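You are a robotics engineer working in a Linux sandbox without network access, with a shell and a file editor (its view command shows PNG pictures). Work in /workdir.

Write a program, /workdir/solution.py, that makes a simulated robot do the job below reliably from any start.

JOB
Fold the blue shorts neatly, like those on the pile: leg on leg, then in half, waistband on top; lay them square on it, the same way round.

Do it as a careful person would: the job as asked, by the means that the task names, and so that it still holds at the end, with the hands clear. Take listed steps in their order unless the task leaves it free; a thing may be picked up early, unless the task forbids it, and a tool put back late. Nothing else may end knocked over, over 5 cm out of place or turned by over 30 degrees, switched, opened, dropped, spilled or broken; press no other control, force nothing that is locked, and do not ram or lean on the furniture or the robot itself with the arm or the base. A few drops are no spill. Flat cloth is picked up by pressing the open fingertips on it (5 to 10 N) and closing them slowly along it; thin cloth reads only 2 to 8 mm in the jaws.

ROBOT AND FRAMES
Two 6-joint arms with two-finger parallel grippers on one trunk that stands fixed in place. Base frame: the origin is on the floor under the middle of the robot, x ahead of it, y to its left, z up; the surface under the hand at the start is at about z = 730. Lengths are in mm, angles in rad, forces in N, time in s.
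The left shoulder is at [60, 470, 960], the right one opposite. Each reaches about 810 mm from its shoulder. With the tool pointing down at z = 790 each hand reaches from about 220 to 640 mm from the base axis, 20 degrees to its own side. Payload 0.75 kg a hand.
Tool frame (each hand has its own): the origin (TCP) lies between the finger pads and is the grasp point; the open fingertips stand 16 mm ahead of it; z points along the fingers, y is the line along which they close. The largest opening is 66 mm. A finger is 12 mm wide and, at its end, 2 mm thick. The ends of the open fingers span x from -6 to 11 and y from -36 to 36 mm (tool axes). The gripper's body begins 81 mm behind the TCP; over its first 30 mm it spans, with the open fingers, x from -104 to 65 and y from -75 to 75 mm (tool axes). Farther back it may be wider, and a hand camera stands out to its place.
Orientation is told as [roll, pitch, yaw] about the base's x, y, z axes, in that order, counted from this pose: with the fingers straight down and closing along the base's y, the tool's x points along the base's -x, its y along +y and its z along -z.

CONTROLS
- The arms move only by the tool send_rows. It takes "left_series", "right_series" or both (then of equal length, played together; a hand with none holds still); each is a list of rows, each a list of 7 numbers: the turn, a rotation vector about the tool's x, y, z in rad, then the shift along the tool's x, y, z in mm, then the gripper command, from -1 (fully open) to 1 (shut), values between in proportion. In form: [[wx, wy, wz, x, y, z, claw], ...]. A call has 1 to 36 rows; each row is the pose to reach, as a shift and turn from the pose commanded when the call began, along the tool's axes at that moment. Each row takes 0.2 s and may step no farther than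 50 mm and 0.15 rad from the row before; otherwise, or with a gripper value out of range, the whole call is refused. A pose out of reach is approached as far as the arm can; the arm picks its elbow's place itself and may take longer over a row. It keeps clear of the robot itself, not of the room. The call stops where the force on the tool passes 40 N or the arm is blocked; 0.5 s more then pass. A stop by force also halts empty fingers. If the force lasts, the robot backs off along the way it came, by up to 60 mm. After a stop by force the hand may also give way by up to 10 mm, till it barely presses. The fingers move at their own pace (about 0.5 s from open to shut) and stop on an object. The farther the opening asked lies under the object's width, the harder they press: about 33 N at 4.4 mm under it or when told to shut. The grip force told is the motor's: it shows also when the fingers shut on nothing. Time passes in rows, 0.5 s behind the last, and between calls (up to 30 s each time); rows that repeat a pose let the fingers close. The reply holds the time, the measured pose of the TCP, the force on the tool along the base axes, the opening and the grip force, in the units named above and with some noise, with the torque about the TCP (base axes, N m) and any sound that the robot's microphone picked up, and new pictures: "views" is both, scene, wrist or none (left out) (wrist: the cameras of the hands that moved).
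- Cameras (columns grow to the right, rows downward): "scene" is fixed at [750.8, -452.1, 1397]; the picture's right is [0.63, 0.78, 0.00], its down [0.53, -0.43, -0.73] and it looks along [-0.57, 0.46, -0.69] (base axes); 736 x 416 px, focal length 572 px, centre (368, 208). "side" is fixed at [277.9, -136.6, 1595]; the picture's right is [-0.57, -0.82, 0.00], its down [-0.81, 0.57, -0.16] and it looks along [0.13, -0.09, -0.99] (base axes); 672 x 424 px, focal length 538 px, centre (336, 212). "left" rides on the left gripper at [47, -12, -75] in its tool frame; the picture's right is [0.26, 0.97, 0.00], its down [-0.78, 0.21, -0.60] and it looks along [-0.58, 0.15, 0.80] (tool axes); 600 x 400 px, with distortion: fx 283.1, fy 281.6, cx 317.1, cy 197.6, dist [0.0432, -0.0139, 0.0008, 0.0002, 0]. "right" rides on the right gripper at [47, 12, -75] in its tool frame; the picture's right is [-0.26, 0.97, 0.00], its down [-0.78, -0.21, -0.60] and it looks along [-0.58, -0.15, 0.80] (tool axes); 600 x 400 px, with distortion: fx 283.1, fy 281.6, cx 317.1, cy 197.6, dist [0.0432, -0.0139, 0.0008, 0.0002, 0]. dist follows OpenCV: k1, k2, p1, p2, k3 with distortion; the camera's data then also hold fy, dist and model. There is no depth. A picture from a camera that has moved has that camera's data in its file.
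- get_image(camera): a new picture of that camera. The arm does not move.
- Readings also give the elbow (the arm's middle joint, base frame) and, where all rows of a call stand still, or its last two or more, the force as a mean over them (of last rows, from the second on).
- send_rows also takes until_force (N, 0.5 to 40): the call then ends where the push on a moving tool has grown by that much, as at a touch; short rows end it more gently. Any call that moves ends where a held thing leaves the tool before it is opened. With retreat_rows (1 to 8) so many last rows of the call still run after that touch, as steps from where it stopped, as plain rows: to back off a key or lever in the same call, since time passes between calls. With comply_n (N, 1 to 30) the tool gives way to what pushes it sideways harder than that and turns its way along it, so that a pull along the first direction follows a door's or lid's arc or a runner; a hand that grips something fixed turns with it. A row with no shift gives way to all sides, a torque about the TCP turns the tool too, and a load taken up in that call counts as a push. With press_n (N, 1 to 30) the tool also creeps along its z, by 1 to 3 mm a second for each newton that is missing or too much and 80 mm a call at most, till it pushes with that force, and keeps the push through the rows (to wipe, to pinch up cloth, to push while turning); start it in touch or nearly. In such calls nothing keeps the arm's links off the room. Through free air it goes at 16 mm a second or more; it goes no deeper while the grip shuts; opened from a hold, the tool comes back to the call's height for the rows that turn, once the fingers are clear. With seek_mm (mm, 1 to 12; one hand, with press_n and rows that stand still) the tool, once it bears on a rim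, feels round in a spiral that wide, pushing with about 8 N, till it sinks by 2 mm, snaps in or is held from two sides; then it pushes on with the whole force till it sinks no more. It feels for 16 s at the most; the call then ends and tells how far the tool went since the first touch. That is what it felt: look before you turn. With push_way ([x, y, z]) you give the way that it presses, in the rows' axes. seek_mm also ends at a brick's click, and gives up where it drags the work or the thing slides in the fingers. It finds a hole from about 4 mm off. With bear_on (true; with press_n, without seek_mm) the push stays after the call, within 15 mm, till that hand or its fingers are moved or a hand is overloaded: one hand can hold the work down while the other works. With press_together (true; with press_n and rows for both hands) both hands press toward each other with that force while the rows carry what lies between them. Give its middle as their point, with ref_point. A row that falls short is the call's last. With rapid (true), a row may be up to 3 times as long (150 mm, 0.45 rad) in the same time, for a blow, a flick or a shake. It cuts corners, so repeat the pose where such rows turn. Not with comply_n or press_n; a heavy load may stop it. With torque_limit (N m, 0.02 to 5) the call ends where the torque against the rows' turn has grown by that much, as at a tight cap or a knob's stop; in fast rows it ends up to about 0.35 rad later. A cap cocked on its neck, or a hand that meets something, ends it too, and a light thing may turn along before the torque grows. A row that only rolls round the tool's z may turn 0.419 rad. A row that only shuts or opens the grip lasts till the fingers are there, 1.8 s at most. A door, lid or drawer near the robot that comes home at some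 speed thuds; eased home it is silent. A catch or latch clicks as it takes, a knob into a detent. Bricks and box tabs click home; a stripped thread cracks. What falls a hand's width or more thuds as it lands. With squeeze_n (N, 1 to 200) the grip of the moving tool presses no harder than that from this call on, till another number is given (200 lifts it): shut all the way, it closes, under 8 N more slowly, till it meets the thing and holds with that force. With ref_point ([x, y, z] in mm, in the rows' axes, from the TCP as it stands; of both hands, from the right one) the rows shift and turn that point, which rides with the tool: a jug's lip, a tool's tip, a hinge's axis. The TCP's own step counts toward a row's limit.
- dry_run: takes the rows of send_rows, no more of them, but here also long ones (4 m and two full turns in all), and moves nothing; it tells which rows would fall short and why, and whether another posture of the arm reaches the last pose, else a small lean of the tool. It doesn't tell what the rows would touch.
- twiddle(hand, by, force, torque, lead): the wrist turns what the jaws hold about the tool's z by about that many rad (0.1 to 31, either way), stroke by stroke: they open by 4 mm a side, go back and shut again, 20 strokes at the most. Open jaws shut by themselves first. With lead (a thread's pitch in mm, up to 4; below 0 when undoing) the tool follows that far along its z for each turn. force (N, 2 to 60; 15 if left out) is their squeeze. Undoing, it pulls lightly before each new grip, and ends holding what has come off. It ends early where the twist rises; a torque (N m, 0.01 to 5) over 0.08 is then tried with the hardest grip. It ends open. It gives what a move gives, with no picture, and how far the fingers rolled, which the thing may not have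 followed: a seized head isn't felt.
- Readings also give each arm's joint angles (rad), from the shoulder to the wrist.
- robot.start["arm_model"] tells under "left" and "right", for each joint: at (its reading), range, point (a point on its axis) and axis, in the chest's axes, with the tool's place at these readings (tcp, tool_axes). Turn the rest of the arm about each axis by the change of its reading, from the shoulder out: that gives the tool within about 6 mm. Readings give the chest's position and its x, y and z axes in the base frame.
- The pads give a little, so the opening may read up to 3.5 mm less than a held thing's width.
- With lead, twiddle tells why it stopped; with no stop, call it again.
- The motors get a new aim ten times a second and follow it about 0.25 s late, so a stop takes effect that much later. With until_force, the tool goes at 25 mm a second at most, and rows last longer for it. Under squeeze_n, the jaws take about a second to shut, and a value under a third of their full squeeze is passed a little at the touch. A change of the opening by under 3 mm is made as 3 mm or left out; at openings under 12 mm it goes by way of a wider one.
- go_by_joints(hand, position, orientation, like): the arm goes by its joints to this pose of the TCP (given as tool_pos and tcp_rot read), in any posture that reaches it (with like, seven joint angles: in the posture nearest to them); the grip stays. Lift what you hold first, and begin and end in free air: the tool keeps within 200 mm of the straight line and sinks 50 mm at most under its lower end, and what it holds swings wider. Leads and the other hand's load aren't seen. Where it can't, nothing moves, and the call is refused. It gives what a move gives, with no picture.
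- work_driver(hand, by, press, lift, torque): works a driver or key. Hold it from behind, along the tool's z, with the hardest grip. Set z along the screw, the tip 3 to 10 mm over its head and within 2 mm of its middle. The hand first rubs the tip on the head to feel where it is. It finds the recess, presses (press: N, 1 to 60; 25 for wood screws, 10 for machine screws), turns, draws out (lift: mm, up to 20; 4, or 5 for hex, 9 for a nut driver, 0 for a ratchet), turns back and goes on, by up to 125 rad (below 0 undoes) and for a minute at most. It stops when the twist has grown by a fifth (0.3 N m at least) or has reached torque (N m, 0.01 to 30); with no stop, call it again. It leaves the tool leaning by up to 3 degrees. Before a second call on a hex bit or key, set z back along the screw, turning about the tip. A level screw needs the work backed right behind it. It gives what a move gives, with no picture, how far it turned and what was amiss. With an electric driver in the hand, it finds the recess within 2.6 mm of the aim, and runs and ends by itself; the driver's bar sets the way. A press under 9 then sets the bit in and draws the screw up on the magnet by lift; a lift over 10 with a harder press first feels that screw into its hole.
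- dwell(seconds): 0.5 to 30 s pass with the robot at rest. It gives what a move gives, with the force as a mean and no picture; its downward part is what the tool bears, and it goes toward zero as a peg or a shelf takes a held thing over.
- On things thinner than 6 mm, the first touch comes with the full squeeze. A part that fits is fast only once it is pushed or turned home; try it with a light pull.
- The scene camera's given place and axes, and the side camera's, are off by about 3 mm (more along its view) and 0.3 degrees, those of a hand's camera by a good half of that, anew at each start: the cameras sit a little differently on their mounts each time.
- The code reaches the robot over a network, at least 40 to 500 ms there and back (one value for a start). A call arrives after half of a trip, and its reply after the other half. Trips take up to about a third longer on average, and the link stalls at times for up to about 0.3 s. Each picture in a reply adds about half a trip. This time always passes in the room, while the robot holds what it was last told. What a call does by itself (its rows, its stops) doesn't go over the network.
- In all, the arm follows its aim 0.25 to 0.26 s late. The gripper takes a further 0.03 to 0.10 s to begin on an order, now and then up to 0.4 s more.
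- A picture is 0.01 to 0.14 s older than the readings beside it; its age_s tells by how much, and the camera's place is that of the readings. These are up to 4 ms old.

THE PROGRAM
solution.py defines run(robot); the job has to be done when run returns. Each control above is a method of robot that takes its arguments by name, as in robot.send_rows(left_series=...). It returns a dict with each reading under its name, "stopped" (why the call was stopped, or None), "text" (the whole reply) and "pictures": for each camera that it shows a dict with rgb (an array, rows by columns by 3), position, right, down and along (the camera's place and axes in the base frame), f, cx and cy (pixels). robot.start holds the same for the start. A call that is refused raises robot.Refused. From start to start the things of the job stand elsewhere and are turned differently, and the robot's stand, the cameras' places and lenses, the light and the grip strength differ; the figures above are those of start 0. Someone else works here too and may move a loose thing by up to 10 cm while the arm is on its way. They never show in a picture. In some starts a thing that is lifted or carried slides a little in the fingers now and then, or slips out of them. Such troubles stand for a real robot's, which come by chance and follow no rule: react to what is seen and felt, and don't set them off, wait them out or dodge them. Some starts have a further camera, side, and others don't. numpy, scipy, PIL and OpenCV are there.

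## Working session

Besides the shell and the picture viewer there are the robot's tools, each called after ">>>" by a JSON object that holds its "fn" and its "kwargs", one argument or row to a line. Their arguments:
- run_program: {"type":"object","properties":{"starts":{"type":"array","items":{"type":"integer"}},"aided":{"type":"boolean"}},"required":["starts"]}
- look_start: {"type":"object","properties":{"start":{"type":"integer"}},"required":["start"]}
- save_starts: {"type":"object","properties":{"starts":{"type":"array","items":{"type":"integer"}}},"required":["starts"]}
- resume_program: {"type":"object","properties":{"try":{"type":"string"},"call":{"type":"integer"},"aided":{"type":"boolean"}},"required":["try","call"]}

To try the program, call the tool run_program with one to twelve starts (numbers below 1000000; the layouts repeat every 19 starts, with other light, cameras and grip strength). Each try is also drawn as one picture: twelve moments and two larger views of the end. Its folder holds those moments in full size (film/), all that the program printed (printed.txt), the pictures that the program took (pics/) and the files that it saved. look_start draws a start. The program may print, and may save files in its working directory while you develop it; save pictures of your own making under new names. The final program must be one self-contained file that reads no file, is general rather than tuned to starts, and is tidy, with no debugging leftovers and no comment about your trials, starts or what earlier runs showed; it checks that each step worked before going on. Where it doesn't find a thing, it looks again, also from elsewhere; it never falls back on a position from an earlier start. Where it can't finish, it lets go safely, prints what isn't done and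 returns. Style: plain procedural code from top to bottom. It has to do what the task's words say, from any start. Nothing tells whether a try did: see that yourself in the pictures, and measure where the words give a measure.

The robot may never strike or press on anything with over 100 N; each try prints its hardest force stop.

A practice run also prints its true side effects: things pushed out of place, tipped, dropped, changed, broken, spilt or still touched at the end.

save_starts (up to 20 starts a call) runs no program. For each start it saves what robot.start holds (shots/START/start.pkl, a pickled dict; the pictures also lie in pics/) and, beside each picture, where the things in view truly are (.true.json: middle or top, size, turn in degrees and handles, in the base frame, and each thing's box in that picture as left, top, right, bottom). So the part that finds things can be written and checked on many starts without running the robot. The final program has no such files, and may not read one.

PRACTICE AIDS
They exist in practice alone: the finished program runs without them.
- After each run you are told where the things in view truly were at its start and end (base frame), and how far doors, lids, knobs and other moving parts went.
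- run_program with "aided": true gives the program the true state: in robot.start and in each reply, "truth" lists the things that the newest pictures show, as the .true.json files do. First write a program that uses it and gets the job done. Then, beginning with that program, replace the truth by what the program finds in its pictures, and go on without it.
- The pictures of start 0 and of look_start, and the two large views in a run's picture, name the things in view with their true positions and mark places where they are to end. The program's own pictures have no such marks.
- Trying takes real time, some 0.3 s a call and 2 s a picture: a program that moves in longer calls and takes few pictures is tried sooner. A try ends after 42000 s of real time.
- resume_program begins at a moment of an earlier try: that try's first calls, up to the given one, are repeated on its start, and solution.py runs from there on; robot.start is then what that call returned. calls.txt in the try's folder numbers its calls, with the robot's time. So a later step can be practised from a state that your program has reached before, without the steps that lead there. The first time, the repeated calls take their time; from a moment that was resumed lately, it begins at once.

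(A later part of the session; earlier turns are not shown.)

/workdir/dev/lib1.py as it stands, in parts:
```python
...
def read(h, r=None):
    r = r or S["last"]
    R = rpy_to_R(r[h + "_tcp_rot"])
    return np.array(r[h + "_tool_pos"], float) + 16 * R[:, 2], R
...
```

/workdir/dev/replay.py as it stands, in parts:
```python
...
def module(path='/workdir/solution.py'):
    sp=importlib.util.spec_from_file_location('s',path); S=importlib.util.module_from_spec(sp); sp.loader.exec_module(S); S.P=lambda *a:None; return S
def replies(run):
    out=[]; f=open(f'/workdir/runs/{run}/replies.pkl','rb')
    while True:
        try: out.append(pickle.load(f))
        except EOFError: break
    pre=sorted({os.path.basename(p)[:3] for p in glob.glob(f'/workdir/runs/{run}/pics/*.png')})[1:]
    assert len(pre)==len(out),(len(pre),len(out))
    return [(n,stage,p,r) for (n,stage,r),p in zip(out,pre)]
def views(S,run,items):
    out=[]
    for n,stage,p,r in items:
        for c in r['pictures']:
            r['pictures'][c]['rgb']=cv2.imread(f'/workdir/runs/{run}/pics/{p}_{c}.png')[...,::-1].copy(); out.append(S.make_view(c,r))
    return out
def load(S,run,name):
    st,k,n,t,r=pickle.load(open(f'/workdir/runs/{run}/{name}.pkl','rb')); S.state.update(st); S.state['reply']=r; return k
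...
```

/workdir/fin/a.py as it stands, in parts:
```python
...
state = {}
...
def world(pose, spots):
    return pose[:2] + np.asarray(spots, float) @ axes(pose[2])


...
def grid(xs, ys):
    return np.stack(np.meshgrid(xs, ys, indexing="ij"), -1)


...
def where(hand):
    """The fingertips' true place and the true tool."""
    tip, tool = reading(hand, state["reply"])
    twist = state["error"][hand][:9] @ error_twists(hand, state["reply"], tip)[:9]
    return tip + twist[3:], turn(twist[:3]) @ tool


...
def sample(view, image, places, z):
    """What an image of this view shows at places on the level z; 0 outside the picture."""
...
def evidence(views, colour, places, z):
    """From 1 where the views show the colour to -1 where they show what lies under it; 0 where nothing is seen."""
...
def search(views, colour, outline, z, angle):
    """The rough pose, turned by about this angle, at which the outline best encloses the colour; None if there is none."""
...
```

```bash
cd /workdir; cat fin/b.py
```

```text
# ---------------------------------------------------------------- leg on leg

CORNER = {LEFT: np.array([458.0, 198.0]), RIGHT: np.array([28.0, 315.0])}   # the waist's and the hem's
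CORNER_YAW = {LEFT: -np.pi, RIGHT: 0.0}
CORNER_INSET = {LEFT: 4.0, RIGHT: 15.0}     # a corner is let go this far short, since brushing it out carries it on


def turn_spread(robot, shorts, pile, centre):
    """Slides the spread shorts through a quarter turn, which brings both corners of one side within reach."""
    for _ in range(6):
        if shorts[2] < 0.45:
            goal, spots, stretch = placed(CENTRE, (615, min(105, centre + 165)), 0.77), {LEFT: (410, 105), RIGHT: (140, -185)}, 26
        else:
            goal, spots, stretch = placed(CENTRE, (580, -40), 1.62), {LEFT: (140, 255), RIGHT: (112, -120)}, 6
        goal = clear_of(pile, SPREAD, goal, 25)
        if shorts[2] > 1.4 and apart(shorts, goal, SPREAD) < 60 and world(shorts, CORNER[RIGHT])[0] > 242:
            return shorts
        poses = swing(shorts, goal, 9)
        slide(robot, SPREAD, poses[:2] + [clear_of(pile, SPREAD, pose, 12) for pose in poses[2:]], spots, TABLE + 2, stretch)
        shorts = locate(robot, OVER_TURNED, "blue", SPREAD, TABLE + 3, (shorts[2] + 3 * goal[2]) / 4)
    raise Failed("the shorts couldn't be turned")


def grip_corners(robot, shorts):
    """Pinches the near waist corner and the near hem corner. Tells the shorts' pose and how much cloth each hand has bitten."""
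    bite, missing = {}, HANDS
    for opening in (34.0, 40.0, 40.0, 46.0):
        edges = {hand: (CORNER[hand], 1, CORNER_YAW[hand], 1.5) for hand in missing}
        try:
            pinch(robot, SPREAD, shorts, edges, TABLE + 2, opening, beside=9, force=7, pace=OPEN, follow=0)
        except Failed as why:
            print("A pinch was cut short:", why)
            release(robot, HANDS, 40.0)
            shorts, missing = locate(robot, OVER_TURNED, "blue", SPREAD, TABLE + 3, shorts[2]), HANDS
            continue
        bite.update({hand: opening - 9 for hand in missing})
        missing = [hand for hand in missing if not holds(hand, 1)]
        if not missing:
            return shorts, bite
        release(robot, missing, 40.0, {hand: 12 * leftward(shorts) for hand in missing})
    raise Failed("the corners couldn't be pinched")


def lead_corners(robot, pose, span, hem, waist, **options):
    """Leads the held corners, span apart, through stations of (n, height over the table)."""
    ways = {hand: [] for hand in HANDS}
    for stations in zip(hem, waist):
        half = np.sqrt(span ** 2 - distance(*stations) ** 2) / 2
        for hand, u, (n, up) in zip((RIGHT, LEFT), (243 - half, 243 + half), stations):
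            ways[hand].append((at_height(world(pose, (u, n)), TABLE + up), pose[2] + CORNER_YAW[hand]))
    carry(robot, ways, **options)
    if not all(holds(hand, 0.7) for hand in HANDS):
        raise Failed("a corner slipped out")


def lengthened(stations, by):
    """Stations of an arc round the centre seam, moved out from it."""
    return np.array(stations) * (1 + by / np.linalg.norm(stations, axis=1, keepdims=True))


def far_half(views, guess):
    """The pose of the half that lies still, from its outer edges."""
    points = edge_points(views, "blue", TABLE + 3)
    pose = refine(points[local(guess, points)[:, 1] < -150], HALVED, guess, (45, 12))
    return guess if pose is None else pose


def fold_leg_on_leg(robot, shorts):
    """Draws the shorts nearer by the corners of the near half, and lays that half over on the far one."""
    shorts, bite = grip_corners(robot, shorts)
    free = {hand: CORNER[hand][1] - bite[hand] for hand in HANDS}
    span = np.hypot(CORNER[LEFT][0] - CORNER[RIGHT][0], free[LEFT] - free[RIGHT]) + 12
    pose = placed(CENTRE, (375, world(shorts, CENTRE)[1]), (shorts[2] + np.pi / 2) / 2)
    rise = ([(125, 135), (195, 255), (110, 280)], [(40, 80), (102, 160), (58, 180)])
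    fall = ([(10, 282), (-40, 260), (-120, 203), (-200, 128)], [(5, 175), (-26, 156), (-70, 120), (-118, 78)])
    for hem, waist in (rise, fall):
        lead_corners(robot, pose, span, lengthened(hem, free[RIGHT] - 294), lengthened(waist, free[LEFT] - 177), hold=2, views="both")
        views = last_views()
        pose = far_half(views, pose)

    corners = {RIGHT: np.array([0.0, -318.0]), LEFT: np.array([481.0, -198.0])}
    for hand in HANDS:
        offset = offset_seen(views, hand, HALVED, pose, corners[hand], TABLE + 3)
        if offset is not None:
            corners[hand] += offset @ axes(pose[2]).T
    pose = placed(CENTRE, world(pose, ((corners[LEFT][0] + corners[RIGHT][0]) / 2, 0)), pose[2])
    hem, waist = (corners[hand][1] + CORNER_INSET[hand] + bite[hand] / 2 for hand in (RIGHT, LEFT))
    trim(HANDS)
    lead_corners(robot, pose, span, [(hem + 26, 62), (hem + 8, 30)], [(waist + 18, 42), (waist + 6, 25)], hold=1)
    trim(HANDS)
    lead_corners(robot, pose, span, [(hem, 15)], [(waist, 15)], hold=1)
    release(robot, HANDS, 30.0, {hand: -50 * leftward(pose) for hand in HANDS}, (0, 0, 0, 0, 2))
    return locate(robot, OVER_CROSSWISE, "blue", HALVED, TABLE + 4, pose[2])


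def turn_back(robot, halved, pile, centre):
    """Slides the halved shorts back to lie the pile's way round, and to the left."""
    goal = np.array([228.0, min(288, centre + 405), 0.0])
    for _ in range(4):
        poses = glide(halved, goal, (225, -135), 10)
        poses[1:] = [clear_of(pile, HALVED, pose, 12) for pose in poses[1:]]
        slide(robot, HALVED, poses, {LEFT: (390, -75), RIGHT: (95, -165)}, TABLE + 5, 12)
        halved = locate(robot, OVER_HALVED, "blue", HALVED, TABLE + 4, halved[2] / 4)
        if apart(halved, goal, HALVED) < 45:
            return halved
    raise Failed("the halved shorts couldn't be turned back")


# ---------------------------------------------------------------- moving the pile

RED_TOP, BLUE_TOP = ("red", PILE_EDGE), ("blue", PACKET_EDGE)
# For the pile's left side (1) and its right side (-1): the spot where the fingertips meet it, how far that face is
# turned against the top shorts, and how far the hand leans away from it.
FACES = {1: ((136.0, 0.0), -0.04, 0.48), -1: ((126.0, -312.0), -0.11, 0.3)}


def heading(pile, side):
    """The way that the pile goes when it is pushed on this side."""
    return -side * unit(pile[2] + FACES[side][1] + np.pi / 2)


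def way_left(pile, goal, side):
    return (world(goal, MIDDLE) - world(pile, MIDDLE)) @ heading(pile, side)


def steered(pile, goal, side):
    """Poses along the two gentle arcs that bring a pile, pushed on this side, nearest to the goal."""
    step = way_left(pile, goal, side) / 10
    bends = np.linspace(-1, 1, 21) * step / 420
    best_cost, best = np.inf, None
    for first, second in grid(bends, bends).reshape(-1, 2):
        poses = [pile]
        for bend in [first] * 5 + [second] * 5:
            middle = world(poses[-1], MIDDLE) + step * heading(poses[-1] + [0, 0, bend / 2], side)
            poses.append(placed(MIDDLE, middle, poses[-1][2] + bend))
        cost = distance(middle, world(goal, MIDDLE)) + 70 * abs(poses[-1][2] - goal[2]) + 1500 * (first ** 2 + second ** 2)
        if cost < best_cost:
            best_cost, best = cost, poses
    return best


def pusher(pile, side, gap, z):
    """The open right hand at a gap from one side of the pile, leaning away from what lies on top."""
    spot, skew, lean = FACES[side]
    tip = at_height(world(pile, spot) - gap * heading(pile, side), z)
    tools = [pointing(pile[2] + skew + np.pi / 2, tilt, pile[2] + skew - side * np.pi / 2) for tilt in np.arange(lean, -0.3, -0.02)]
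    return tip, first_in_reach(RIGHT, tip, tools, 12), OPEN


def push_along(robot, poses, side):
    """Pushes the pile through the poses, low enough for the fingertips to meet the lowest shorts."""
    try:
        move(robot, {RIGHT: [pusher(poses[0], side, 34, z) for z in (900, TABLE + 12)]}, hold=1)
        settle(robot, [RIGHT], 5)
        for part in np.array_split(poses, 3):
            move(robot, {RIGHT: [pusher(pose, side, 0, TABLE + 6) for pose in part]}, 25)
            trim([RIGHT])
    except Failed as why:
        print("Pushing the pile was cut short:", why)
    tip, back = state["plan"][RIGHT][0], -heading(poses[-1], side)
    move(robot, {RIGHT: [(tip + at_height(30 * back, 12),), (tip + at_height(45 * back, 160),)]})


def locate_top(robot, pile, top):
    """The pose of the shorts on top of the pile, given as (colour, level)."""
    return locate(robot, over_pile(pile), top[0], FOLDED, top[1], pile[2])


def push_pile(robot, pile, goal, side, top, seen):
    """Pushes the pile towards a pose, keeping track of it by its top shorts, last seen at seen. Tells where it ends."""
    under, twist = local(seen, pile[:2]), pile[2] - seen[2]
    for stroke in range(5):
        if way_left(pile, goal, side) < 14 + 2 * stroke:
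            break
        poses = steered(pile, goal, side)
        if way_left(pile, goal, side) > 220:
            poses = poses[:7]
        push_along(robot, poses, side)
        seen = locate_top(robot, poses[-1], top)
        pile = np.r_[world(seen, under), seen[2] + twist]
    return pile


def fetch_pile(robot, home, halved):
    """Pushes the pile up beside the halved shorts, where both hands reach over it."""
    goal = np.array([np.clip(home[0] - 15, 234, 255), world(halved, (10, -350))[1], halved[2] + 0.05])
    pile = push_pile(robot, home, goal, -1, RED_TOP, home)
    if apart(pile, goal, FOLDED[:2]) > 60 or pile[0] < 205:
        raise Failed("the pile couldn't be brought near")
    return pile


def return_pile(robot, pile, home, top):
    """Pushes the pile back to where it stood."""
    go_to(robot, {LEFT: ASIDE[LEFT]})
    seen = locate_top(robot, pile, top)
    pile = push_pile(robot, seen if top is RED_TOP else pile, home, 1, top, seen)
    if distance(world(pile, MIDDLE), world(home, MIDDLE)) > 45 or abs(pile[2] - home[2]) > 0.45:
        raise Failed("the pile isn't quite back in its place")


# ---------------------------------------------------------------- in half, onto the pile

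FOLD_EDGES = {LEFT: (np.array([227.5, 0.0]), 1, 0.0, 4), RIGHT: (np.array([231.0, -282.0]), -1, 0.0, 4)}
FOLD_GRIPS = ((46.0, 9), (54.0, 10), (60.0, 11))    # opening, and how far beside the edge the outer finger lands
FOLD_HOLD = 3.1                         # the least that two layers of cloth read in the jaws
FOLD_MIDDLE = -144.0                    # n of the point midway between the hands
FOLD_TAUT = 9.0                         # the hands are drawn apart by this much
FLAP_END = {LEFT: 288.0, RIGHT: 283.0}  # where the waist would end on the pile if the pinch took up no cloth
CLEARANCE = 28.0                        # of the hanging shorts over the pile
# Stations of the hands: how far from their last place, and how high over the pile. The waist lands beyond the pile and is
# drawn up onto it, which smooths it; the hands still bear most of the weight then, or the pile would be drawn along.
DRAPE = ((254, 252), (243, 175), (150, 150), (85, 115), (48, 92), (18, 48), (0, 16))


def has_both_legs(robot, halved, spot):
    """Draws the open edge, held at the spot, up and inward, and looks whether a leg has stayed on the table."""
    carry(robot, {RIGHT: [(at_height(world(halved, spot + [0, 40]), TABLE + 85), halved[2])]}, hold=2, views="wrist")
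    left_behind = evidence(last_views(), "blue", world(halved, spot + grid(np.arange(-50.0, -10, 4), np.arange(-16.0, 4, 4))), TABLE + 3)
    return holds(RIGHT, FOLD_HOLD) and left_behind.mean() < 0


def lift_fold_line(robot, halved):
    """Pinches both ends of the line of the second fold, and lifts them. Tells the shorts' pose and the spots that are held."""
    for opening, beside in FOLD_GRIPS:
        try:
            pinch(robot, HALVED, halved, FOLD_EDGES, TABLE + 5, opening, beside, force=9, pace=8, follow=0.45)
        except Failed as why:
            print("A pinch was cut short:", why)
            release(robot, HANDS, opening)
        else:
            spots = {hand: local(halved, where(hand)[0][:2]) for hand in HANDS}
            places = {hand: world(halved, spots[hand]) for hand in HANDS}
            if holds(LEFT, FOLD_HOLD) and has_both_legs(robot, halved, spots[RIGHT]):
                carry(robot, {hand: [(at_height(places[hand], TABLE + 140), halved[2])] for hand in HANDS}, hold=2, views="both")
                if all(holds(hand, FOLD_HOLD) for hand in HANDS):
                    return halved, spots
            carry(robot, {hand: [(at_height(places[hand], TABLE + 12), halved[2])] for hand in HANDS})
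            release(robot, HANDS, 50.0, {LEFT: 45 * leftward(halved), RIGHT: -30 * leftward(halved)}, (4, 6, 8, 8, 10))
        halved = locate(robot, OVER_HALVED, "blue", HALVED, TABLE + 4, halved[2])
    raise Failed("the halved shorts couldn't be lifted")


def lay_on_pile(robot, halved, pile):
    """Carries the shorts over the pile, hanging from their fold line, and lays them on it from the far side. Tells the pile's pose."""
    halved, spots = lift_fold_line(robot, halved)
    views = last_views()
    if mismatch(views, "red", FOLDED, pile, PILE_EDGE) > 0.15:
        moved = find(views, "red", FOLDED, PILE_EDGE, pile[2])
        pile = pile if moved is None else moved
    half = (spots[LEFT][1] - spots[RIGHT][1] + FOLD_TAUT) / 2
    last = {hand: np.array([FLAP_END[hand] - LENGTH + spots[hand][0], FOLD_MIDDLE + side * half]) for hand, side in zip(HANDS, (1, -1))}
    clear = LENGTH - min(spot[0] for spot in spots.values()) + CLEARANCE

    def lead(stations, hold):
        carry(robot, {hand: [(at_height(world(pile, last[hand] + [ahead, 0]), PILE_TOP + up), pile[2]) for ahead, up in stations]
                      for hand in HANDS}, hold=hold)
        if not all(holds(hand, 1.5) for hand in HANDS):
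            raise Failed("the shorts slipped out")

    carry(robot, {hand: [(at_height(world(halved, spots[hand]), PILE_TOP + clear), halved[2])] for hand in HANDS})
    lead([(DRAPE[0][0] - 35, clear), DRAPE[0]], 2)
    for stations in (DRAPE[1:2], DRAPE[2:-1], DRAPE[-1:], DRAPE[-1:]):
        trim(HANDS)
        lead(stations, 1)
    release(robot, HANDS, 56.0, {LEFT: 50 * leftward(pile), RIGHT: -50 * leftward(pile)}, (0, 0, 2, 4, 6))
    return pile


# ---------------------------------------------------------------- square on the pile

def pile_beneath(views, pile):
    """The pile's pose, from as much of its red edges as shows under the blue shorts."""
    points = edge_points(views, "red", PILE_EDGE)
    return pile + np.r_[shift_onto(points[np.abs(outside(FOLDED, local(pile, points))) < 45], FOLDED, pile, 5), 0]


def overhangs(views, pile):
    """How far the blue shorts stand out over the pile on each side that is seen."""
    u, n = local(pile, edge_points(views, "blue", PACKET_EDGE)).T
    sides = {"near": (-u, np.abs(n + 145) < 120), "far": (u - 280, np.abs(n + 100) < 85),
             "left": (n - 2, np.abs(u - 140) < 130), "right": (-313 - n, np.abs(u - 165) < 55)}
    seen = {name: out[along & (np.abs(out) < 45)] for name, (out, along) in sides.items()}
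    return {name: np.percentile(out, 88) for name, out in seen.items() if len(out) > 20}


def measure(robot, pile):
    """Looks at the shorts on the pile. Tells the pile's pose and the overhangs."""
    views = []
    for posts in (round_pile(pile), HIGH_ROUND):
        views += look(robot, *posts)
        pile = pile_beneath(views, pile)
        out = overhangs(views, pile)
        if len(out) == 4:
            return pile, out
    raise Failed("the folded shorts aren't seen to lie on the pile")


def spread_to_width(robot, pile):
    """Strokes the waist part to the left and the hems to the right while the shorts are narrower than the pile."""
    pile, out = measure(robot, pile)
    for _ in range(2):
        if out["left"] + out["right"] > -13:
            break
        left, right = 10 + np.clip(-out["left"], 0, 16), 22 + np.clip(-out["right"], -10, 24)    # the arms give by the first part
        poses = [pile + np.r_[share * (left - right) / 2 * leftward(pile), 0] for share in (0, 1 / 3, 2 / 3, 1, 1)]
        slide(robot, FOLDED, poses, {LEFT: (238, -50), RIGHT: (156, -284 - out["right"])}, PILE_TOP + 10, left + right, 20.0)
        pile, out = measure(robot, pile)
    return pile, out


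def check_square(out):
    errors = {**{f"{name} edge": value for name, value in out.items()},
              "length": out["near"] + out["far"], "width": out["left"] + out["right"]}
    worst = max(errors, key=lambda name: abs(errors[name]))
    if abs(errors[worst]) > 25:
        raise Failed(f"their {worst} is {abs(errors[worst]):.0f} mm off the pile's")


# ---------------------------------------------------------------- the job

def let_go(robot):
    """Lowers what the hands still hold, opens them and takes them up and aside."""
    try:
        holding = [hand for hand in HANDS if holds(hand, 0.7) and state["plan"][hand][0][2] > PILE_TOP + 45]
        if holding:
            plans = {hand: state["plan"][hand] for hand in holding}
            tips = {hand: at_height(tip, PILE_TOP + 40) for hand, (tip, _, _) in plans.items()}
            move(robot, {hand: [(tips[hand], within_reach(hand, tips[hand], plans[hand][1]))] for hand in holding}, 30)
        low = [hand for hand in HANDS if state["plan"][hand][0][2] < 900]
        if low:
            release(robot, low, 50.0)
        go_to(robot, ASIDE)
    except Failed as why:
        print("The hands couldn't be taken aside:", why)


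def run(robot):
    start = robot.start
    state.update(reply=start, model=start["arm_model"], cameras=list(start["pictures"]), aim={}, trim={})
    state["plan"] = {hand: (None, None, OPEN) for hand in HANDS}
    state["error"] = {camera: np.zeros(len(ARM_DOUBT if camera in HANDS else MOUNT_DOUBT)) for camera in state["cameras"]}
    for hand in HANDS:
        take_bearings(hand)

    home, top = None, RED_TOP
    try:
        shorts, pile = survey(robot)
        centre = world(shorts, CENTRE)[1]
        shorts = turn_spread(robot, shorts, pile, centre)
        halved = fold_leg_on_leg(robot, shorts)
        halved = turn_back(robot, halved, pile, centre)
        home = pile = locate_top(robot, pile, top)
        pile = fetch_pile(robot, home, halved)
        pile, top = lay_on_pile(robot, halved, pile), BLUE_TOP
        pile, out = spread_to_width(robot, pile)
        check_square(out)
    except Failed as why:
        print("The shorts don't lie neatly folded on the pile:", why)
        let_go(robot)

    if home is not None:
        try:
            return_pile(robot, pile, home, top)
        except Failed as why:
            print("The pile isn't put back:", why)
            let_go(robot)
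```

```bash
cd /workdir; sed -n 315,415p fin/a.py; echo ------; cat fin/log.py; echo -----; cat fin/res.py; echo ----; cat fin/x3.py; echo ---; cat dev/t_left.py; ls runs | tail -20
```

```text
def calibrate(views, pose):
    """Fits the errors of all cameras and joints, and the pose of the spread shorts, to the shorts' edges. Also tells the misfit."""
    cameras = sorted({view["camera"] for view in views})
    doubts = [ARM_DOUBT if camera in HANDS else MOUNT_DOUBT for camera in cameras]
    cuts = np.cumsum([len(doubt) for doubt in doubts])

    def unpack(x):
        *parts, shift = np.split(x, cuts)
        return {camera: part * doubt for camera, part, doubt in zip(cameras, parts, doubts)}, pose + shift * [5, 5, 0.02]

    def misfits(x, chosen):
        errors, shorts = unpack(x)
        found = [on_plane(view, lines, TABLE + 3, errors[view["camera"]]) for view, lines in zip(views, chosen)]
        return [(outside(SPREAD, local(shorts, places)), span) for places, span in found]

    def residuals(x, chosen, weight):
        return np.concatenate([weight * gap / (span + 0.5) for gap, span in misfits(x, chosen)] + [x[:-3]])

    x = np.zeros(cuts[-1] + 3)
    every = [view["lines"]["blue"][::1 + len(view["lines"]["blue"]) // 100] for view in views]
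    for gate, weight in ((70, 0.1), (12, 0.3)):
        chosen = [lines[(np.abs(gap) < gate) & (span < 3.5)] for lines, (gap, span) in zip(every, misfits(x, every))]
        x = least_squares(residuals, x, loss="soft_l1", max_nfev=25, args=(chosen, weight)).x
    return *unpack(x), np.median(np.abs(np.concatenate([gap for gap, _ in misfits(x, every)])))


# ---------------------------------------------------------------- reach

def pointing(yaw, tilt=0.0, toward=0.0):
    """The tool whose fingers close across the direction yaw, tilted from straight down towards a direction."""
    return turn(tilt * at_height(unit(toward - np.pi / 2), 0)) @ turn([0, 0, yaw]) @ FINGERS_DOWN


def bearing(hand, place):
    return np.arctan2(place[1] - SHOULDER[hand][1], place[0] - SHOULDER[hand][0])


def spare_reach(hand, tip, tool):
    """By how much the wrist stays inside the space that shoulder and elbow can bring it to."""
    wrist = tip - 216 * tool[:, 2] - SHOULDER[hand]
    out, up = np.hypot(wrist[0], wrist[1]), wrist[2]
    if np.arctan2(up, out) > 0.152:
        return 604 - np.hypot(out, up)
    return 300 - np.hypot(max(out - 302.4, 0), up - 46.3)


def first_in_reach(hand, tip, tools, margin):
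    return tools[np.argmax([min(spare_reach(hand, tip, tool), margin) for tool in tools])]


def leaning(hand, tip, yaw, level=False):
    """The most upright tool that reaches the point and clears the robot; with level, both fingertips stay at one height."""
    toward, tilts = bearing(hand, tip), np.arange(0, 0.86 if level else 1.45, 0.01)
    by_the_trunk = tip[0] < 255 and tip[2] < 880 and spare_reach(hand, tip, FINGERS_DOWN) > 40
    if by_the_trunk and not (level and abs(np.sin(yaw)) > 0.8):
        toward, tilts = np.pi, [min((255 - tip[0]) / 105, 0.6)]
    towards = [toward]
    if level:
        square = yaw if np.cos(toward - yaw) > 0 else yaw + np.pi
        towards = square + np.array([0, 0.15, 0.3, 0.5]) * np.arcsin(np.sin(toward - square))
    for way in towards:
        tool = first_in_reach(hand, tip, [pointing(yaw, tilt, way) for tilt in tilts], 26 if level else 16)
        if spare_reach(hand, tip, tool) >= 22:
            break
    return tool


def within_reach(hand, tip, tool):
    """The tool, leant away from the shoulder as far as the reach needs."""
    axis = at_height(unit(bearing(hand, tip) - np.pi / 2), 0)
    return first_in_reach(hand, tip, [turn(tilt * axis) @ tool for tilt in np.arange(0, 0.6, 0.01)], 16)


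# ---------------------------------------------------------------- moving

def take_bearings(hand):
    """Starts the hand's plan afresh from where it stands."""
    (tip, tool), (true_tip, true_tool) = reading(hand, state["reply"]), where(hand)
    state["aim"][hand] = (tip, tool)
    state["plan"][hand] = (true_tip, true_tool, state["plan"][hand][2])
    state["trim"][hand] = (tip - true_tip, tool @ true_tool.T)


def play(robot, paths, views=None, **options):
    """Runs rows of (fingertip place, tool, opening) for each hand."""
    count = max(len(path) for path in paths.values())
    paths = {hand: path + path[-1:] * (count - len(path)) for hand, path in paths.items()}
    for first in range(0, count, 36):
        series = {"views": views} if views and first + 36 >= count else {}
        for hand, path in paths.items():
            (first_tip, first_tool), (shift, rotation) = state["aim"][hand], state["trim"][hand]
            rows = series[hand + "_series"] = []
            for row in path[first:first + 36]:
                tip, tool = row[0] + shift, rotation @ row[1]
                step = first_tool.T @ (tip - TIP * tool[:, 2] - first_tip + TIP * first_tool[:, 2])
                rows.append(np.r_[turn_vector(first_tool.T @ tool), step, np.clip(1 - 2 * row[2] / OPEN, -1, 1)].tolist())
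                state["aim"][hand], state["plan"][hand] = (tip, tool), row
        try:
            state["reply"] = robot.send_rows(**series, **options)
            trouble = state["reply"]["stopped"] or ("out of reach" if "out of reach" in state["reply"]["text"] else None)
------


# ======== dev wrapper ========
import time, pickle, sys, functools
DBG = {"n": 0, "t0": time.time(), "last": None}
np.set_printoptions(suppress=True, precision=1, linewidth=200)
def P(*a):
    with open("log.txt", "a") as f: print(*a, file=f)
def deg(p): return None if p is None else np.round(np.asarray(p) * [1, 1, 57.3], 1)
def truth():
    r = DBG.get("truth") or []
    t = [t for t in r if t["name"] == "blue shorts"]
    return np.array(t[0]["own_corners"])[:, :2] if t else np.full((4, 2), np.nan)
class Spy:
    def __init__(s, robot): s.r, s.start, s.Refused = robot, robot.start, robot.Refused
    def __getattr__(s, name):
        def call(**k):
            r = getattr(s.r, name)(**k); DBG["n"] += 1
            if r.get("truth"): DBG["truth"] = r["truth"]
            if r.get("pictures"):
                d = {a: b for a, b in r.items() if a != "pictures"}; d["pictures"] = {c: {a: b for a, b in p.items() if a != "rgb"} for c, p in r["pictures"].items()}
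                with open("replies.pkl", "ab") as f: pickle.dump((DBG["n"], DBG.get("stage"), d), f)
            if name == "send_rows":
                old, state["reply"] = state["reply"], r; note([h for h in HANDS if h + "_series" in k])
            return r
        return call
def note(hands):
    r = state["reply"]; names = []; f = sys._getframe(3)
    while f and f.f_code.co_name != "run": names.append(f.f_code.co_name); f = f.f_back
    s = f"[{DBG['n']}] {'<'.join(n for n in names if n not in ('move', 'carry', 'wrapped', 'go_to'))[:30]} t={r['t']:.1f} real={time.time()-DBG['t0']:.0f}" + (f" STOP={r['stopped']}" if r["stopped"] else "")
    for h in hands:
        p, R = where(h); c = state["plan"][h]
        s += f" | {h[0]} {p.round().astype(int)} d={(p-c[0]).round().astype(int)} tilt={np.degrees(np.arccos(min(-R[2,2],1))):.0f} roll={np.degrees(R[2,1]):.1f} Fz={r[h+'_force'][2]} w={r[h+'_grip_width']}/{r[h+'_gripper_force']:.0f}"
    for t in (r.get("truth") or []):
        if t.get("name") == "blue shorts": k = f"{np.array(t['own_corners']).astype(int).tolist()} neck {np.array(t['neck']).astype(int)} top {t['top_z']}"
        elif "folded" in t.get("name", ""): k = f"{t['centre']} {t['yaw'] + 90}"
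        else: continue
        if k != DBG.get(t["name"]): s += "\n      T " + t["name"][:11] + " " + k
        DBG[t["name"]] = k
    ex = " | ".join(l for l in r["text"].split("\n") if not l.startswith(("left_", "right_", "chest", "t:")) and "joints allow" not in l and not (l.startswith("stops so far") and not r["stopped"]))
    if ex: s += "\n      TEXT " + ex[:400]
    P(s)
def keep(name, **k):
    P("KEEP", name, "after call", DBG["n"]); DBG["stage"] = name
    pickle.dump(({a: b for a, b in state.items() if a != "reply"}, k, DBG["n"], state["reply"]["t"], {a: b for a, b in state["reply"].items() if a != "pictures"}), open(name + ".pkl", "wb"))
def spy_on(name, after):
    f = globals()[name]
    def wrapped(*a, **k):
        r = f(*a, **k); after(r, *a); return r
    globals()[name] = wrapped
def seen(tag, pose): P("SEEN", tag, deg(pose), "corners", local(pose, truth()).round().tolist())
spy_on("calibrate", lambda r, *a: P("calibrate", deg(r[1]), round(r[2], 2)))
spy_on("survey", lambda r, *a: (P("survey", deg(r[0]), "pile", world(r[1], MIDDLE), deg(r[1])), keep("surveyed", shorts=r[0], pile=r[1])))
spy_on("mismatch", lambda r, *a: P("mismatch", a[1], round(r, 3), sys._getframe(2).f_code.co_name))
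spy_on("locate", lambda r, *a: P("PILE", a[2], world(r, MIDDLE), deg(r)[2]) if a[3] is FOLDED else seen("locate " + a[2], r))
spy_on("offset_seen", lambda r, *a: P("offset", a[1], r))
spy_on("far_half", lambda r, *a: seen("far half", r))
spy_on("turn_spread", lambda r, *a: keep("turned", shorts=r))
spy_on("fold_leg_on_leg", lambda r, *a: (seen("HALVED", r), keep("halved", halved=r)))
spy_on("turn_back", lambda r, *a: (seen("BACK", r), keep("back", halved=r)))
spy_on("push_pile", lambda r, *a: P("PUSHED from", deg(a[1]), "goal", deg(a[2]), "got", deg(r)))
spy_on("push_along", lambda r, *a: P("STROKE side", a[2], "from", world(a[1][0], MIDDLE), deg(a[1][0])[2], "to", world(a[1][-1], MIDDLE), deg(a[1][-1])[2]))
spy_on("fetch_pile", lambda r, *a: keep("fetched", pile=r, halved=a[2], home=a[1]))
spy_on("lift_fold_line", lambda r, *a: (P("TIPS", r[1], [state["reply"][h + "_grip_width"] for h in HANDS]), keep("held", halved=r[0], spots=r[1])))
spy_on("lay_on_pile", lambda r, *a: keep("laid", pile=r))
spy_on("overhangs", lambda r, *a: (P("OVER", [(n, round(v)) for n, v in r.items()]), seen("PACKET", a[1]), P("NECK", local(a[1], [t["neck"][:2] for t in DBG.get("truth", []) if t["name"] == "blue shorts"] or [(0, 0)]).round()), keep("measured", pile=a[1])))
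spy_on("pile_beneath", lambda r, *a: P("BENEATH", r - a[1]))
spy_on("steered", lambda r, *a: P("STEER from", world(a[0], MIDDLE), deg(a[0])[2], "home", world(a[1], MIDDLE), deg(a[1])[2], "plan", world(r[6], MIDDLE), deg(r[6])[2], world(r[-1], MIDDLE), deg(r[-1])[2]))
spy_on("evidence", lambda r, *a: P("LEFTBEHIND", round(float(r.mean()), 2), r.round().astype(int).T.tolist()) if sys._getframe(2).f_code.co_name == "has_both_legs" else None)
_print = print
def print(*a, **k):
    if not k: P("PRINT", *a)
    _print(*a, **k)
KEY = {KEYS}
plain_run = run
def run(robot):
    k = KEY.get(tuple(round(v) for v in robot.start["left_tool_pos"]), -1)
    v = VARIANTS.get(k, {}); P("VARIANT", k, v); globals().update(v)
    plain_run(Spy(robot))
-----


# ======== resume wrapper ========
import json, fcntl, os
whole_run = run
def run(robot):
    if robot.start["t"] < 5: return whole_run(robot)
    with open("/workdir/fin/queue.json", "r+") as f:
        fcntl.flock(f, fcntl.LOCK_EX); q = json.load(f); v = q.pop(0); f.seek(0); f.truncate(); json.dump(q, f)
    P("VARIANT", v); src = "/workdir/runs/" + v.pop("src"); code = v.pop("code"); stage = v.pop("stage"); globals().update(v)
    st, k, n, t, r = pickle.load(open(f"{src}/{stage}.pkl", "rb")); state.update(st); state["reply"] = robot.start
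    env = dict(globals()); env.update(pickle.load(open(src + "/fetched.pkl", "rb"))[1]); env.update(k); env["robot"] = Spy(robot)
    try:
        exec(open("/workdir/fin/" + code).read(), env)
    except Failed as why:
        print("FAILED", why)
----
def has_both_legs(spot, up, inward):
    carry(robot, {RIGHT: [(at_height(world(halved, spot + [0, inward]), TABLE + up), halved[2])]}, hold=2, views="wrist")
for beside in BESIDE:
    pinch(robot, HALVED, halved, FOLD_EDGES, TABLE + 5, 46.0, beside, force=9, pace=8, follow=0.45) if False else None
def lift_fold_line():
    pinch(robot, HALVED, halved, {RIGHT: FOLD_EDGES[RIGHT]}, TABLE + 5, 46.0, BESIDE[0], force=9, pace=8, follow=0.45)
    spot = local(halved, where(RIGHT)[0][:2])
    for up, inward in ((30, 15), (45, 25), (60, 30), (80, 35)):
        has_both_legs(spot, up, inward)
lift_fold_line()
---
import sys; sys.path.insert(0,'/workdir/dev'); import replay as R, numpy as np, cv2, os, re, pickle, glob
S=R.module(); tiles=[]
def reps(run):
    out=[]; f=open(f'/workdir/runs/{run}/replies.pkl','rb')
    while True:
        try: out.append(pickle.load(f))
        except EOFError: break
    pre=sorted({os.path.basename(p)[:3] for p in glob.glob(f'/workdir/runs/{run}/pics/*.png')})[-len(out):]
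    return [(n,stage,p,r) for (n,stage,r),p in zip(out,pre)]
for arg in sys.argv[1:]:
    run,_,src=arg.partition(':'); k=R.load(S,src or run,'fetched'); halved=k['halved']
    L=open(f'/workdir/runs/{run}/log.txt').read().split('\n'); prev=None
    for l in L:
        if 'shut<pinch<lift_fold' in l: prev=np.array(re.search(r'\| r \[([^\]]*)\]',l).group(1).split(),float)
        m=re.match(r'\[(\d+)\] has_both_legs',l)
        if not m: continue
        it=[x for x in reps(run) if x[0]==int(m.group(1))]
        if not it: continue
        v=[v for v in R.views(S,run,it) if v['camera']=='right'][0]; im=it[0][3]['pictures']['right']['rgb']
        pose=np.r_[prev[:2],halved[2]]
        U=np.arange(-80,80,0.45); N=np.arange(70,-70,-0.45); g=S.grid(U,N).transpose(1,0,2)
        top=np.dstack([S.sample(v,im[...,c],S.world(pose,g),733.) for c in (2,1,0)]).astype('u1').copy()
        for u in range(-60,80,20):
            for n in range(-60,70,20): cv2.circle(top,(int((u+80)/.45),int((70-n)/.45)),3 if u==n==0 else 1,(0,255,255),-1)
        w=re.search(r'\| r .*w=(\S+)',l).group(1)
        cv2.putText(top,f'{run}:{m.group(1)} {w}',(5,18),0,0.5,(0,255,255),1); tiles.append(top)
while len(tiles)%4: tiles.append(np.zeros_like(tiles[0]))
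cv2.imwrite('/workdir/pics/s.png',np.vstack([np.hstack(tiles[k:k+4]) for k in range(0,len(tiles),4)]))
030_start205
031_start193
032_start193
033_start193
034_start193
035_start190
035_start191
035_start192
035_start195
035_start197
035_start199
035_start200
035_start201
035_start202
035_start203
035_start206
035_start207
036_start206
037_start206
038_start206
```

```bash
cd /workdir; cat dev/replay.py; for r in 036 037 038; do echo == $r; grep -E "has_both|shut<|VARIANT|LEFTBEH" runs/${r}_start206/log.txt | cut -c1-220; done
```

```text
# offline replay of the pictures of a run
import pickle, glob, os, sys, importlib.util, numpy as np, cv2
np.set_printoptions(suppress=True,precision=1,linewidth=200)
def module(path='/workdir/solution.py'):
    sp=importlib.util.spec_from_file_location('s',path); S=importlib.util.module_from_spec(sp); sp.loader.exec_module(S); S.P=lambda *a:None; return S
def replies(run):
    out=[]; f=open(f'/workdir/runs/{run}/replies.pkl','rb')
    while True:
        try: out.append(pickle.load(f))
        except EOFError: break
    pre=sorted({os.path.basename(p)[:3] for p in glob.glob(f'/workdir/runs/{run}/pics/*.png')})[1:]
    assert len(pre)==len(out),(len(pre),len(out))
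    return [(n,stage,p,r) for (n,stage,r),p in zip(out,pre)]
def views(S,run,items):
    out=[]
    for n,stage,p,r in items:
        for c in r['pictures']:
            r['pictures'][c]['rgb']=cv2.imread(f'/workdir/runs/{run}/pics/{p}_{c}.png')[...,::-1].copy(); out.append(S.make_view(c,r))
    return out
def load(S,run,name):
    st,k,n,t,r=pickle.load(open(f'/workdir/runs/{run}/{name}.pkl','rb')); S.state.update(st); S.state['reply']=r; return k
def truth(r):
    t=[t for t in r.get('truth') or [] if t['name']=='blue shorts']
    return np.array(t[0]['own_corners']) if t else None
== 036
VARIANT {'src': '035_start206', 'stage': 'fetched', 'code': 'x2.py', 'FOLD_GRIPS': [[46.0, -16], [54.0, 10], [60.0, 11]]}
[5] shut<pinch<lift_fold_line<lay_ t=141.1 real=971 | l [466 212 735] d=[ 5  1 -4] tilt=5 roll=-5.1 Fz=10.3 w=3.4/31 | r [480  69 739] d=[12  1 14] tilt=46 roll=11.0 Fz=13.1 w=3.6/31
[6] has_both_legs<lift_fold_line<l t=142.9 real=1011 | r [479 112 816] d=[0 3 1] tilt=34 roll=25.9 Fz=0.9 w=3.4/31
LEFTBEHIND 0.54 [[0, 1, 1, 1, 1, 0, 0, 0, 1, 1], [0, 0, 1, 1, 1, 1, 0, 0, 0, 0], [0, 0, 1, 1, 1, 1, 1, 0, 0, 0], [0, 0, 1, 1, 1, 1, 1, 0, 0, 0], [0, 0, 0, 1, 1, 1, 1, 1, 1, 0]]
[15] shut<pinch<lift_fold_line<lay_ t=158.5 real=1208 | l [466 227 735] d=[ 6 -1 -4] tilt=5 roll=-5.0 Fz=11.1 w=4.6/6 | r [480  40 736] d=[15  1  7] tilt=33 roll=4.6 Fz=12.2 w=2.9/31
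[16] has_both_legs<lift_fold_line<l t=160.1 real=1247 | r [484  83 815] d=[5 2 0] tilt=27 roll=20.7 Fz=0.4 w=2.6/31
LEFTBEHIND 0.52 [[0, 0, 1, 1, 1, 1, 1, -1, -1, -1], [0, 0, 0, 1, 1, 1, 1, 1, 0, -1], [0, 0, 0, 1, 1, 1, 1, 1, 1, 1], [0, 0, 0, 1, 1, 1, 1, 1, 1, 1], [0, 0, 0, 0, 1, 1, 1, 1, 1, 1]]
[26] shut<pinch<lift_fold_line<lay_ t=177.5 real=1428 | l [475 217 734] d=[ 8 -1 -6] tilt=5 roll=-4.7 Fz=12.2 w=5.3/15 | r [496  57 739] d=[14 -1 13] tilt=45 roll=4.9 Fz=12.5 w=4.3/17
[27] has_both_legs<lift_fold_line<l t=179.6 real=1488 | r [487 100 796] d=[ -6   3 -19] tilt=32 roll=22.8 Fz=1.1 w=3.8/31
LEFTBEHIND 1.0 [[1, 1, 1, 1, 1, 1, 1, 1, 1, 1], [1, 1, 1, 1, 1, 1, 1, 1, 1, 1], [1, 1, 1, 1, 1, 1, 1, 1, 1, 1], [1, 1, 1, 1, 1, 1, 1, 1, 1, 1], [1, 1, 1, 1, 1, 1, 1, 1, 1, 1]]
== 037
VARIANT {'src': '035_start206', 'stage': 'fetched', 'code': 'x3.py', 'BESIDE': [9]}
[5] shut<pinch<lift_fold_line<<mod t=140.8 real=316 | r [478  51 736] d=[10  4  8] tilt=35 roll=6.1 Fz=11.0 w=7.9/31
[6] has_both_legs<lift_fold_line<< t=142.4 real=419 | r [479  69 759] d=[ 1  3 -1] tilt=25 roll=19.4 Fz=1.2 w=7.4/28
[7] has_both_legs<lift_fold_line<< t=143.8 real=498 | r [482  78 774] d=[ 4  2 -1] tilt=27 roll=20.8 Fz=0.3 w=7.2/28
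[8] has_both_legs<lift_fold_line<< t=145.2 real=578 | r [479  83 785] d=[ 2  2 -5] tilt=27 roll=21.1 Fz=-0.2 w=7.2/28
[9] has_both_legs<lift_fold_line<< t=146.4 real=661 | r [479  90 808] d=[ 1  4 -2] tilt=28 roll=21.6 Fz=0.6 w=7.2/29
== 038
VARIANT {'src': '035_start206', 'stage': 'fetched', 'code': 'x3.py', 'BESIDE': [-12]}
[5] shut<pinch<lift_fold_line<<mod t=141.1 real=382 | r [481  70 739] d=[13  5 12] tilt=41 roll=10.6 Fz=13.0 w=4.3/31
[6] has_both_legs<lift_fold_line<< t=142.7 real=498 | r [483  90 762] d=[2 5 2] tilt=31 roll=23.7 Fz=2.2 w=3.8/31
[7] has_both_legs<lift_fold_line<< t=144.2 real=605 | r [485  99 776] d=[4 5 1] tilt=33 roll=25.0 Fz=0.7 w=3.8/31
[8] has_both_legs<lift_fold_line<< t=145.5 real=665 | r [484 104 789] d=[ 3  5 -1] tilt=33 roll=25.3 Fz=0.7 w=3.8/31
[9] has_both_legs<lift_fold_line<< t=146.8 real=733 | r [482 108 802] d=[ 2  3 -8] tilt=33 roll=25.6 Fz=-0.1 w=3.8/31
```

```bash
cd /workdir; cat > dev/t_left2.py <<'EOF'
import sys; sys.path.insert(0,'/workdir/dev'); import replay as R, numpy as np, cv2, os, re, pickle, glob
S=R.module(); tiles=[]
def reps(run):
    out=[]; f=open(f'/workdir/runs/{run}/replies.pkl','rb')
    while True:
        try: out.append(pickle.load(f))
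        except EOFError: break
    pre=sorted({os.path.basename(p)[:3] for p in glob.glob(f'/workdir/runs/{run}/pics/*.png')})[-len(out):]
    return [(n,stage,p,r) for (n,stage,r),p in zip(out,pre)]
for arg in sys.argv[1:]:
    run,_,src=arg.partition(':'); k=R.load(S,src or run,'fetched'); halved=k['halved']
    L=open(f'/workdir/runs/{run}/log.txt').read().split('\n')
    for l in L:
        m=re.match(r'\[(\d+)\] has_both_legs',l)
        if not m: continue
        it=[x for x in reps(run) if x[0]==int(m.group(1))]
        if not it: continue
        v=[v for v in R.views(S,run,it) if v['camera']=='right'][0]; im=it[0][3]['pictures']['right']['rgb']
        S.state['reply']=it[0][3]; tip,tool=S.where('right')
        pose=np.r_[tip[:2],halved[2]]
        U=np.arange(-60,60,0.3); N=np.arange(50,-70,-0.3); g=S.grid(U,N).transpose(1,0,2)
        top=np.dstack([S.sample(v,im[...,c],S.world(pose,g),tip[2]-5) for c in (2,1,0)]).astype('u1').copy()
        for u in range(-50,60,10):
            for n in range(-60,50,10): cv2.circle(top,(int((u+60)/.3),int((50-n)/.3)),3 if u==n==0 else 1,(0,255,255),-1)
        w=re.search(r'\| r .*w=(\S+)',l).group(1)
        e=S.evidence([v],'blue',S.world(pose,S.grid(np.arange(-14.,-3,2),np.arange(-30.,-13,2))),tip[2]-5)
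        cv2.putText(top,f'{run[:3]}:{m.group(1)} {w} z{tip[2]-730:.0f} e{e.mean():.2f}',(5,18),0,0.55,(0,255,255),2); tiles.append(top)
while len(tiles)%4: tiles.append(np.zeros_like(tiles[0]))
cv2.imwrite('/workdir/pics/s.png',np.vstack([np.hstack(tiles[k:k+4]) for k in range(0,len(tiles),4)]))
EOF
python dev/t_left2.py 037_start206:035_start206 038_start206:035_start206 036_start206:035_start206
```

```text
(no output)
```

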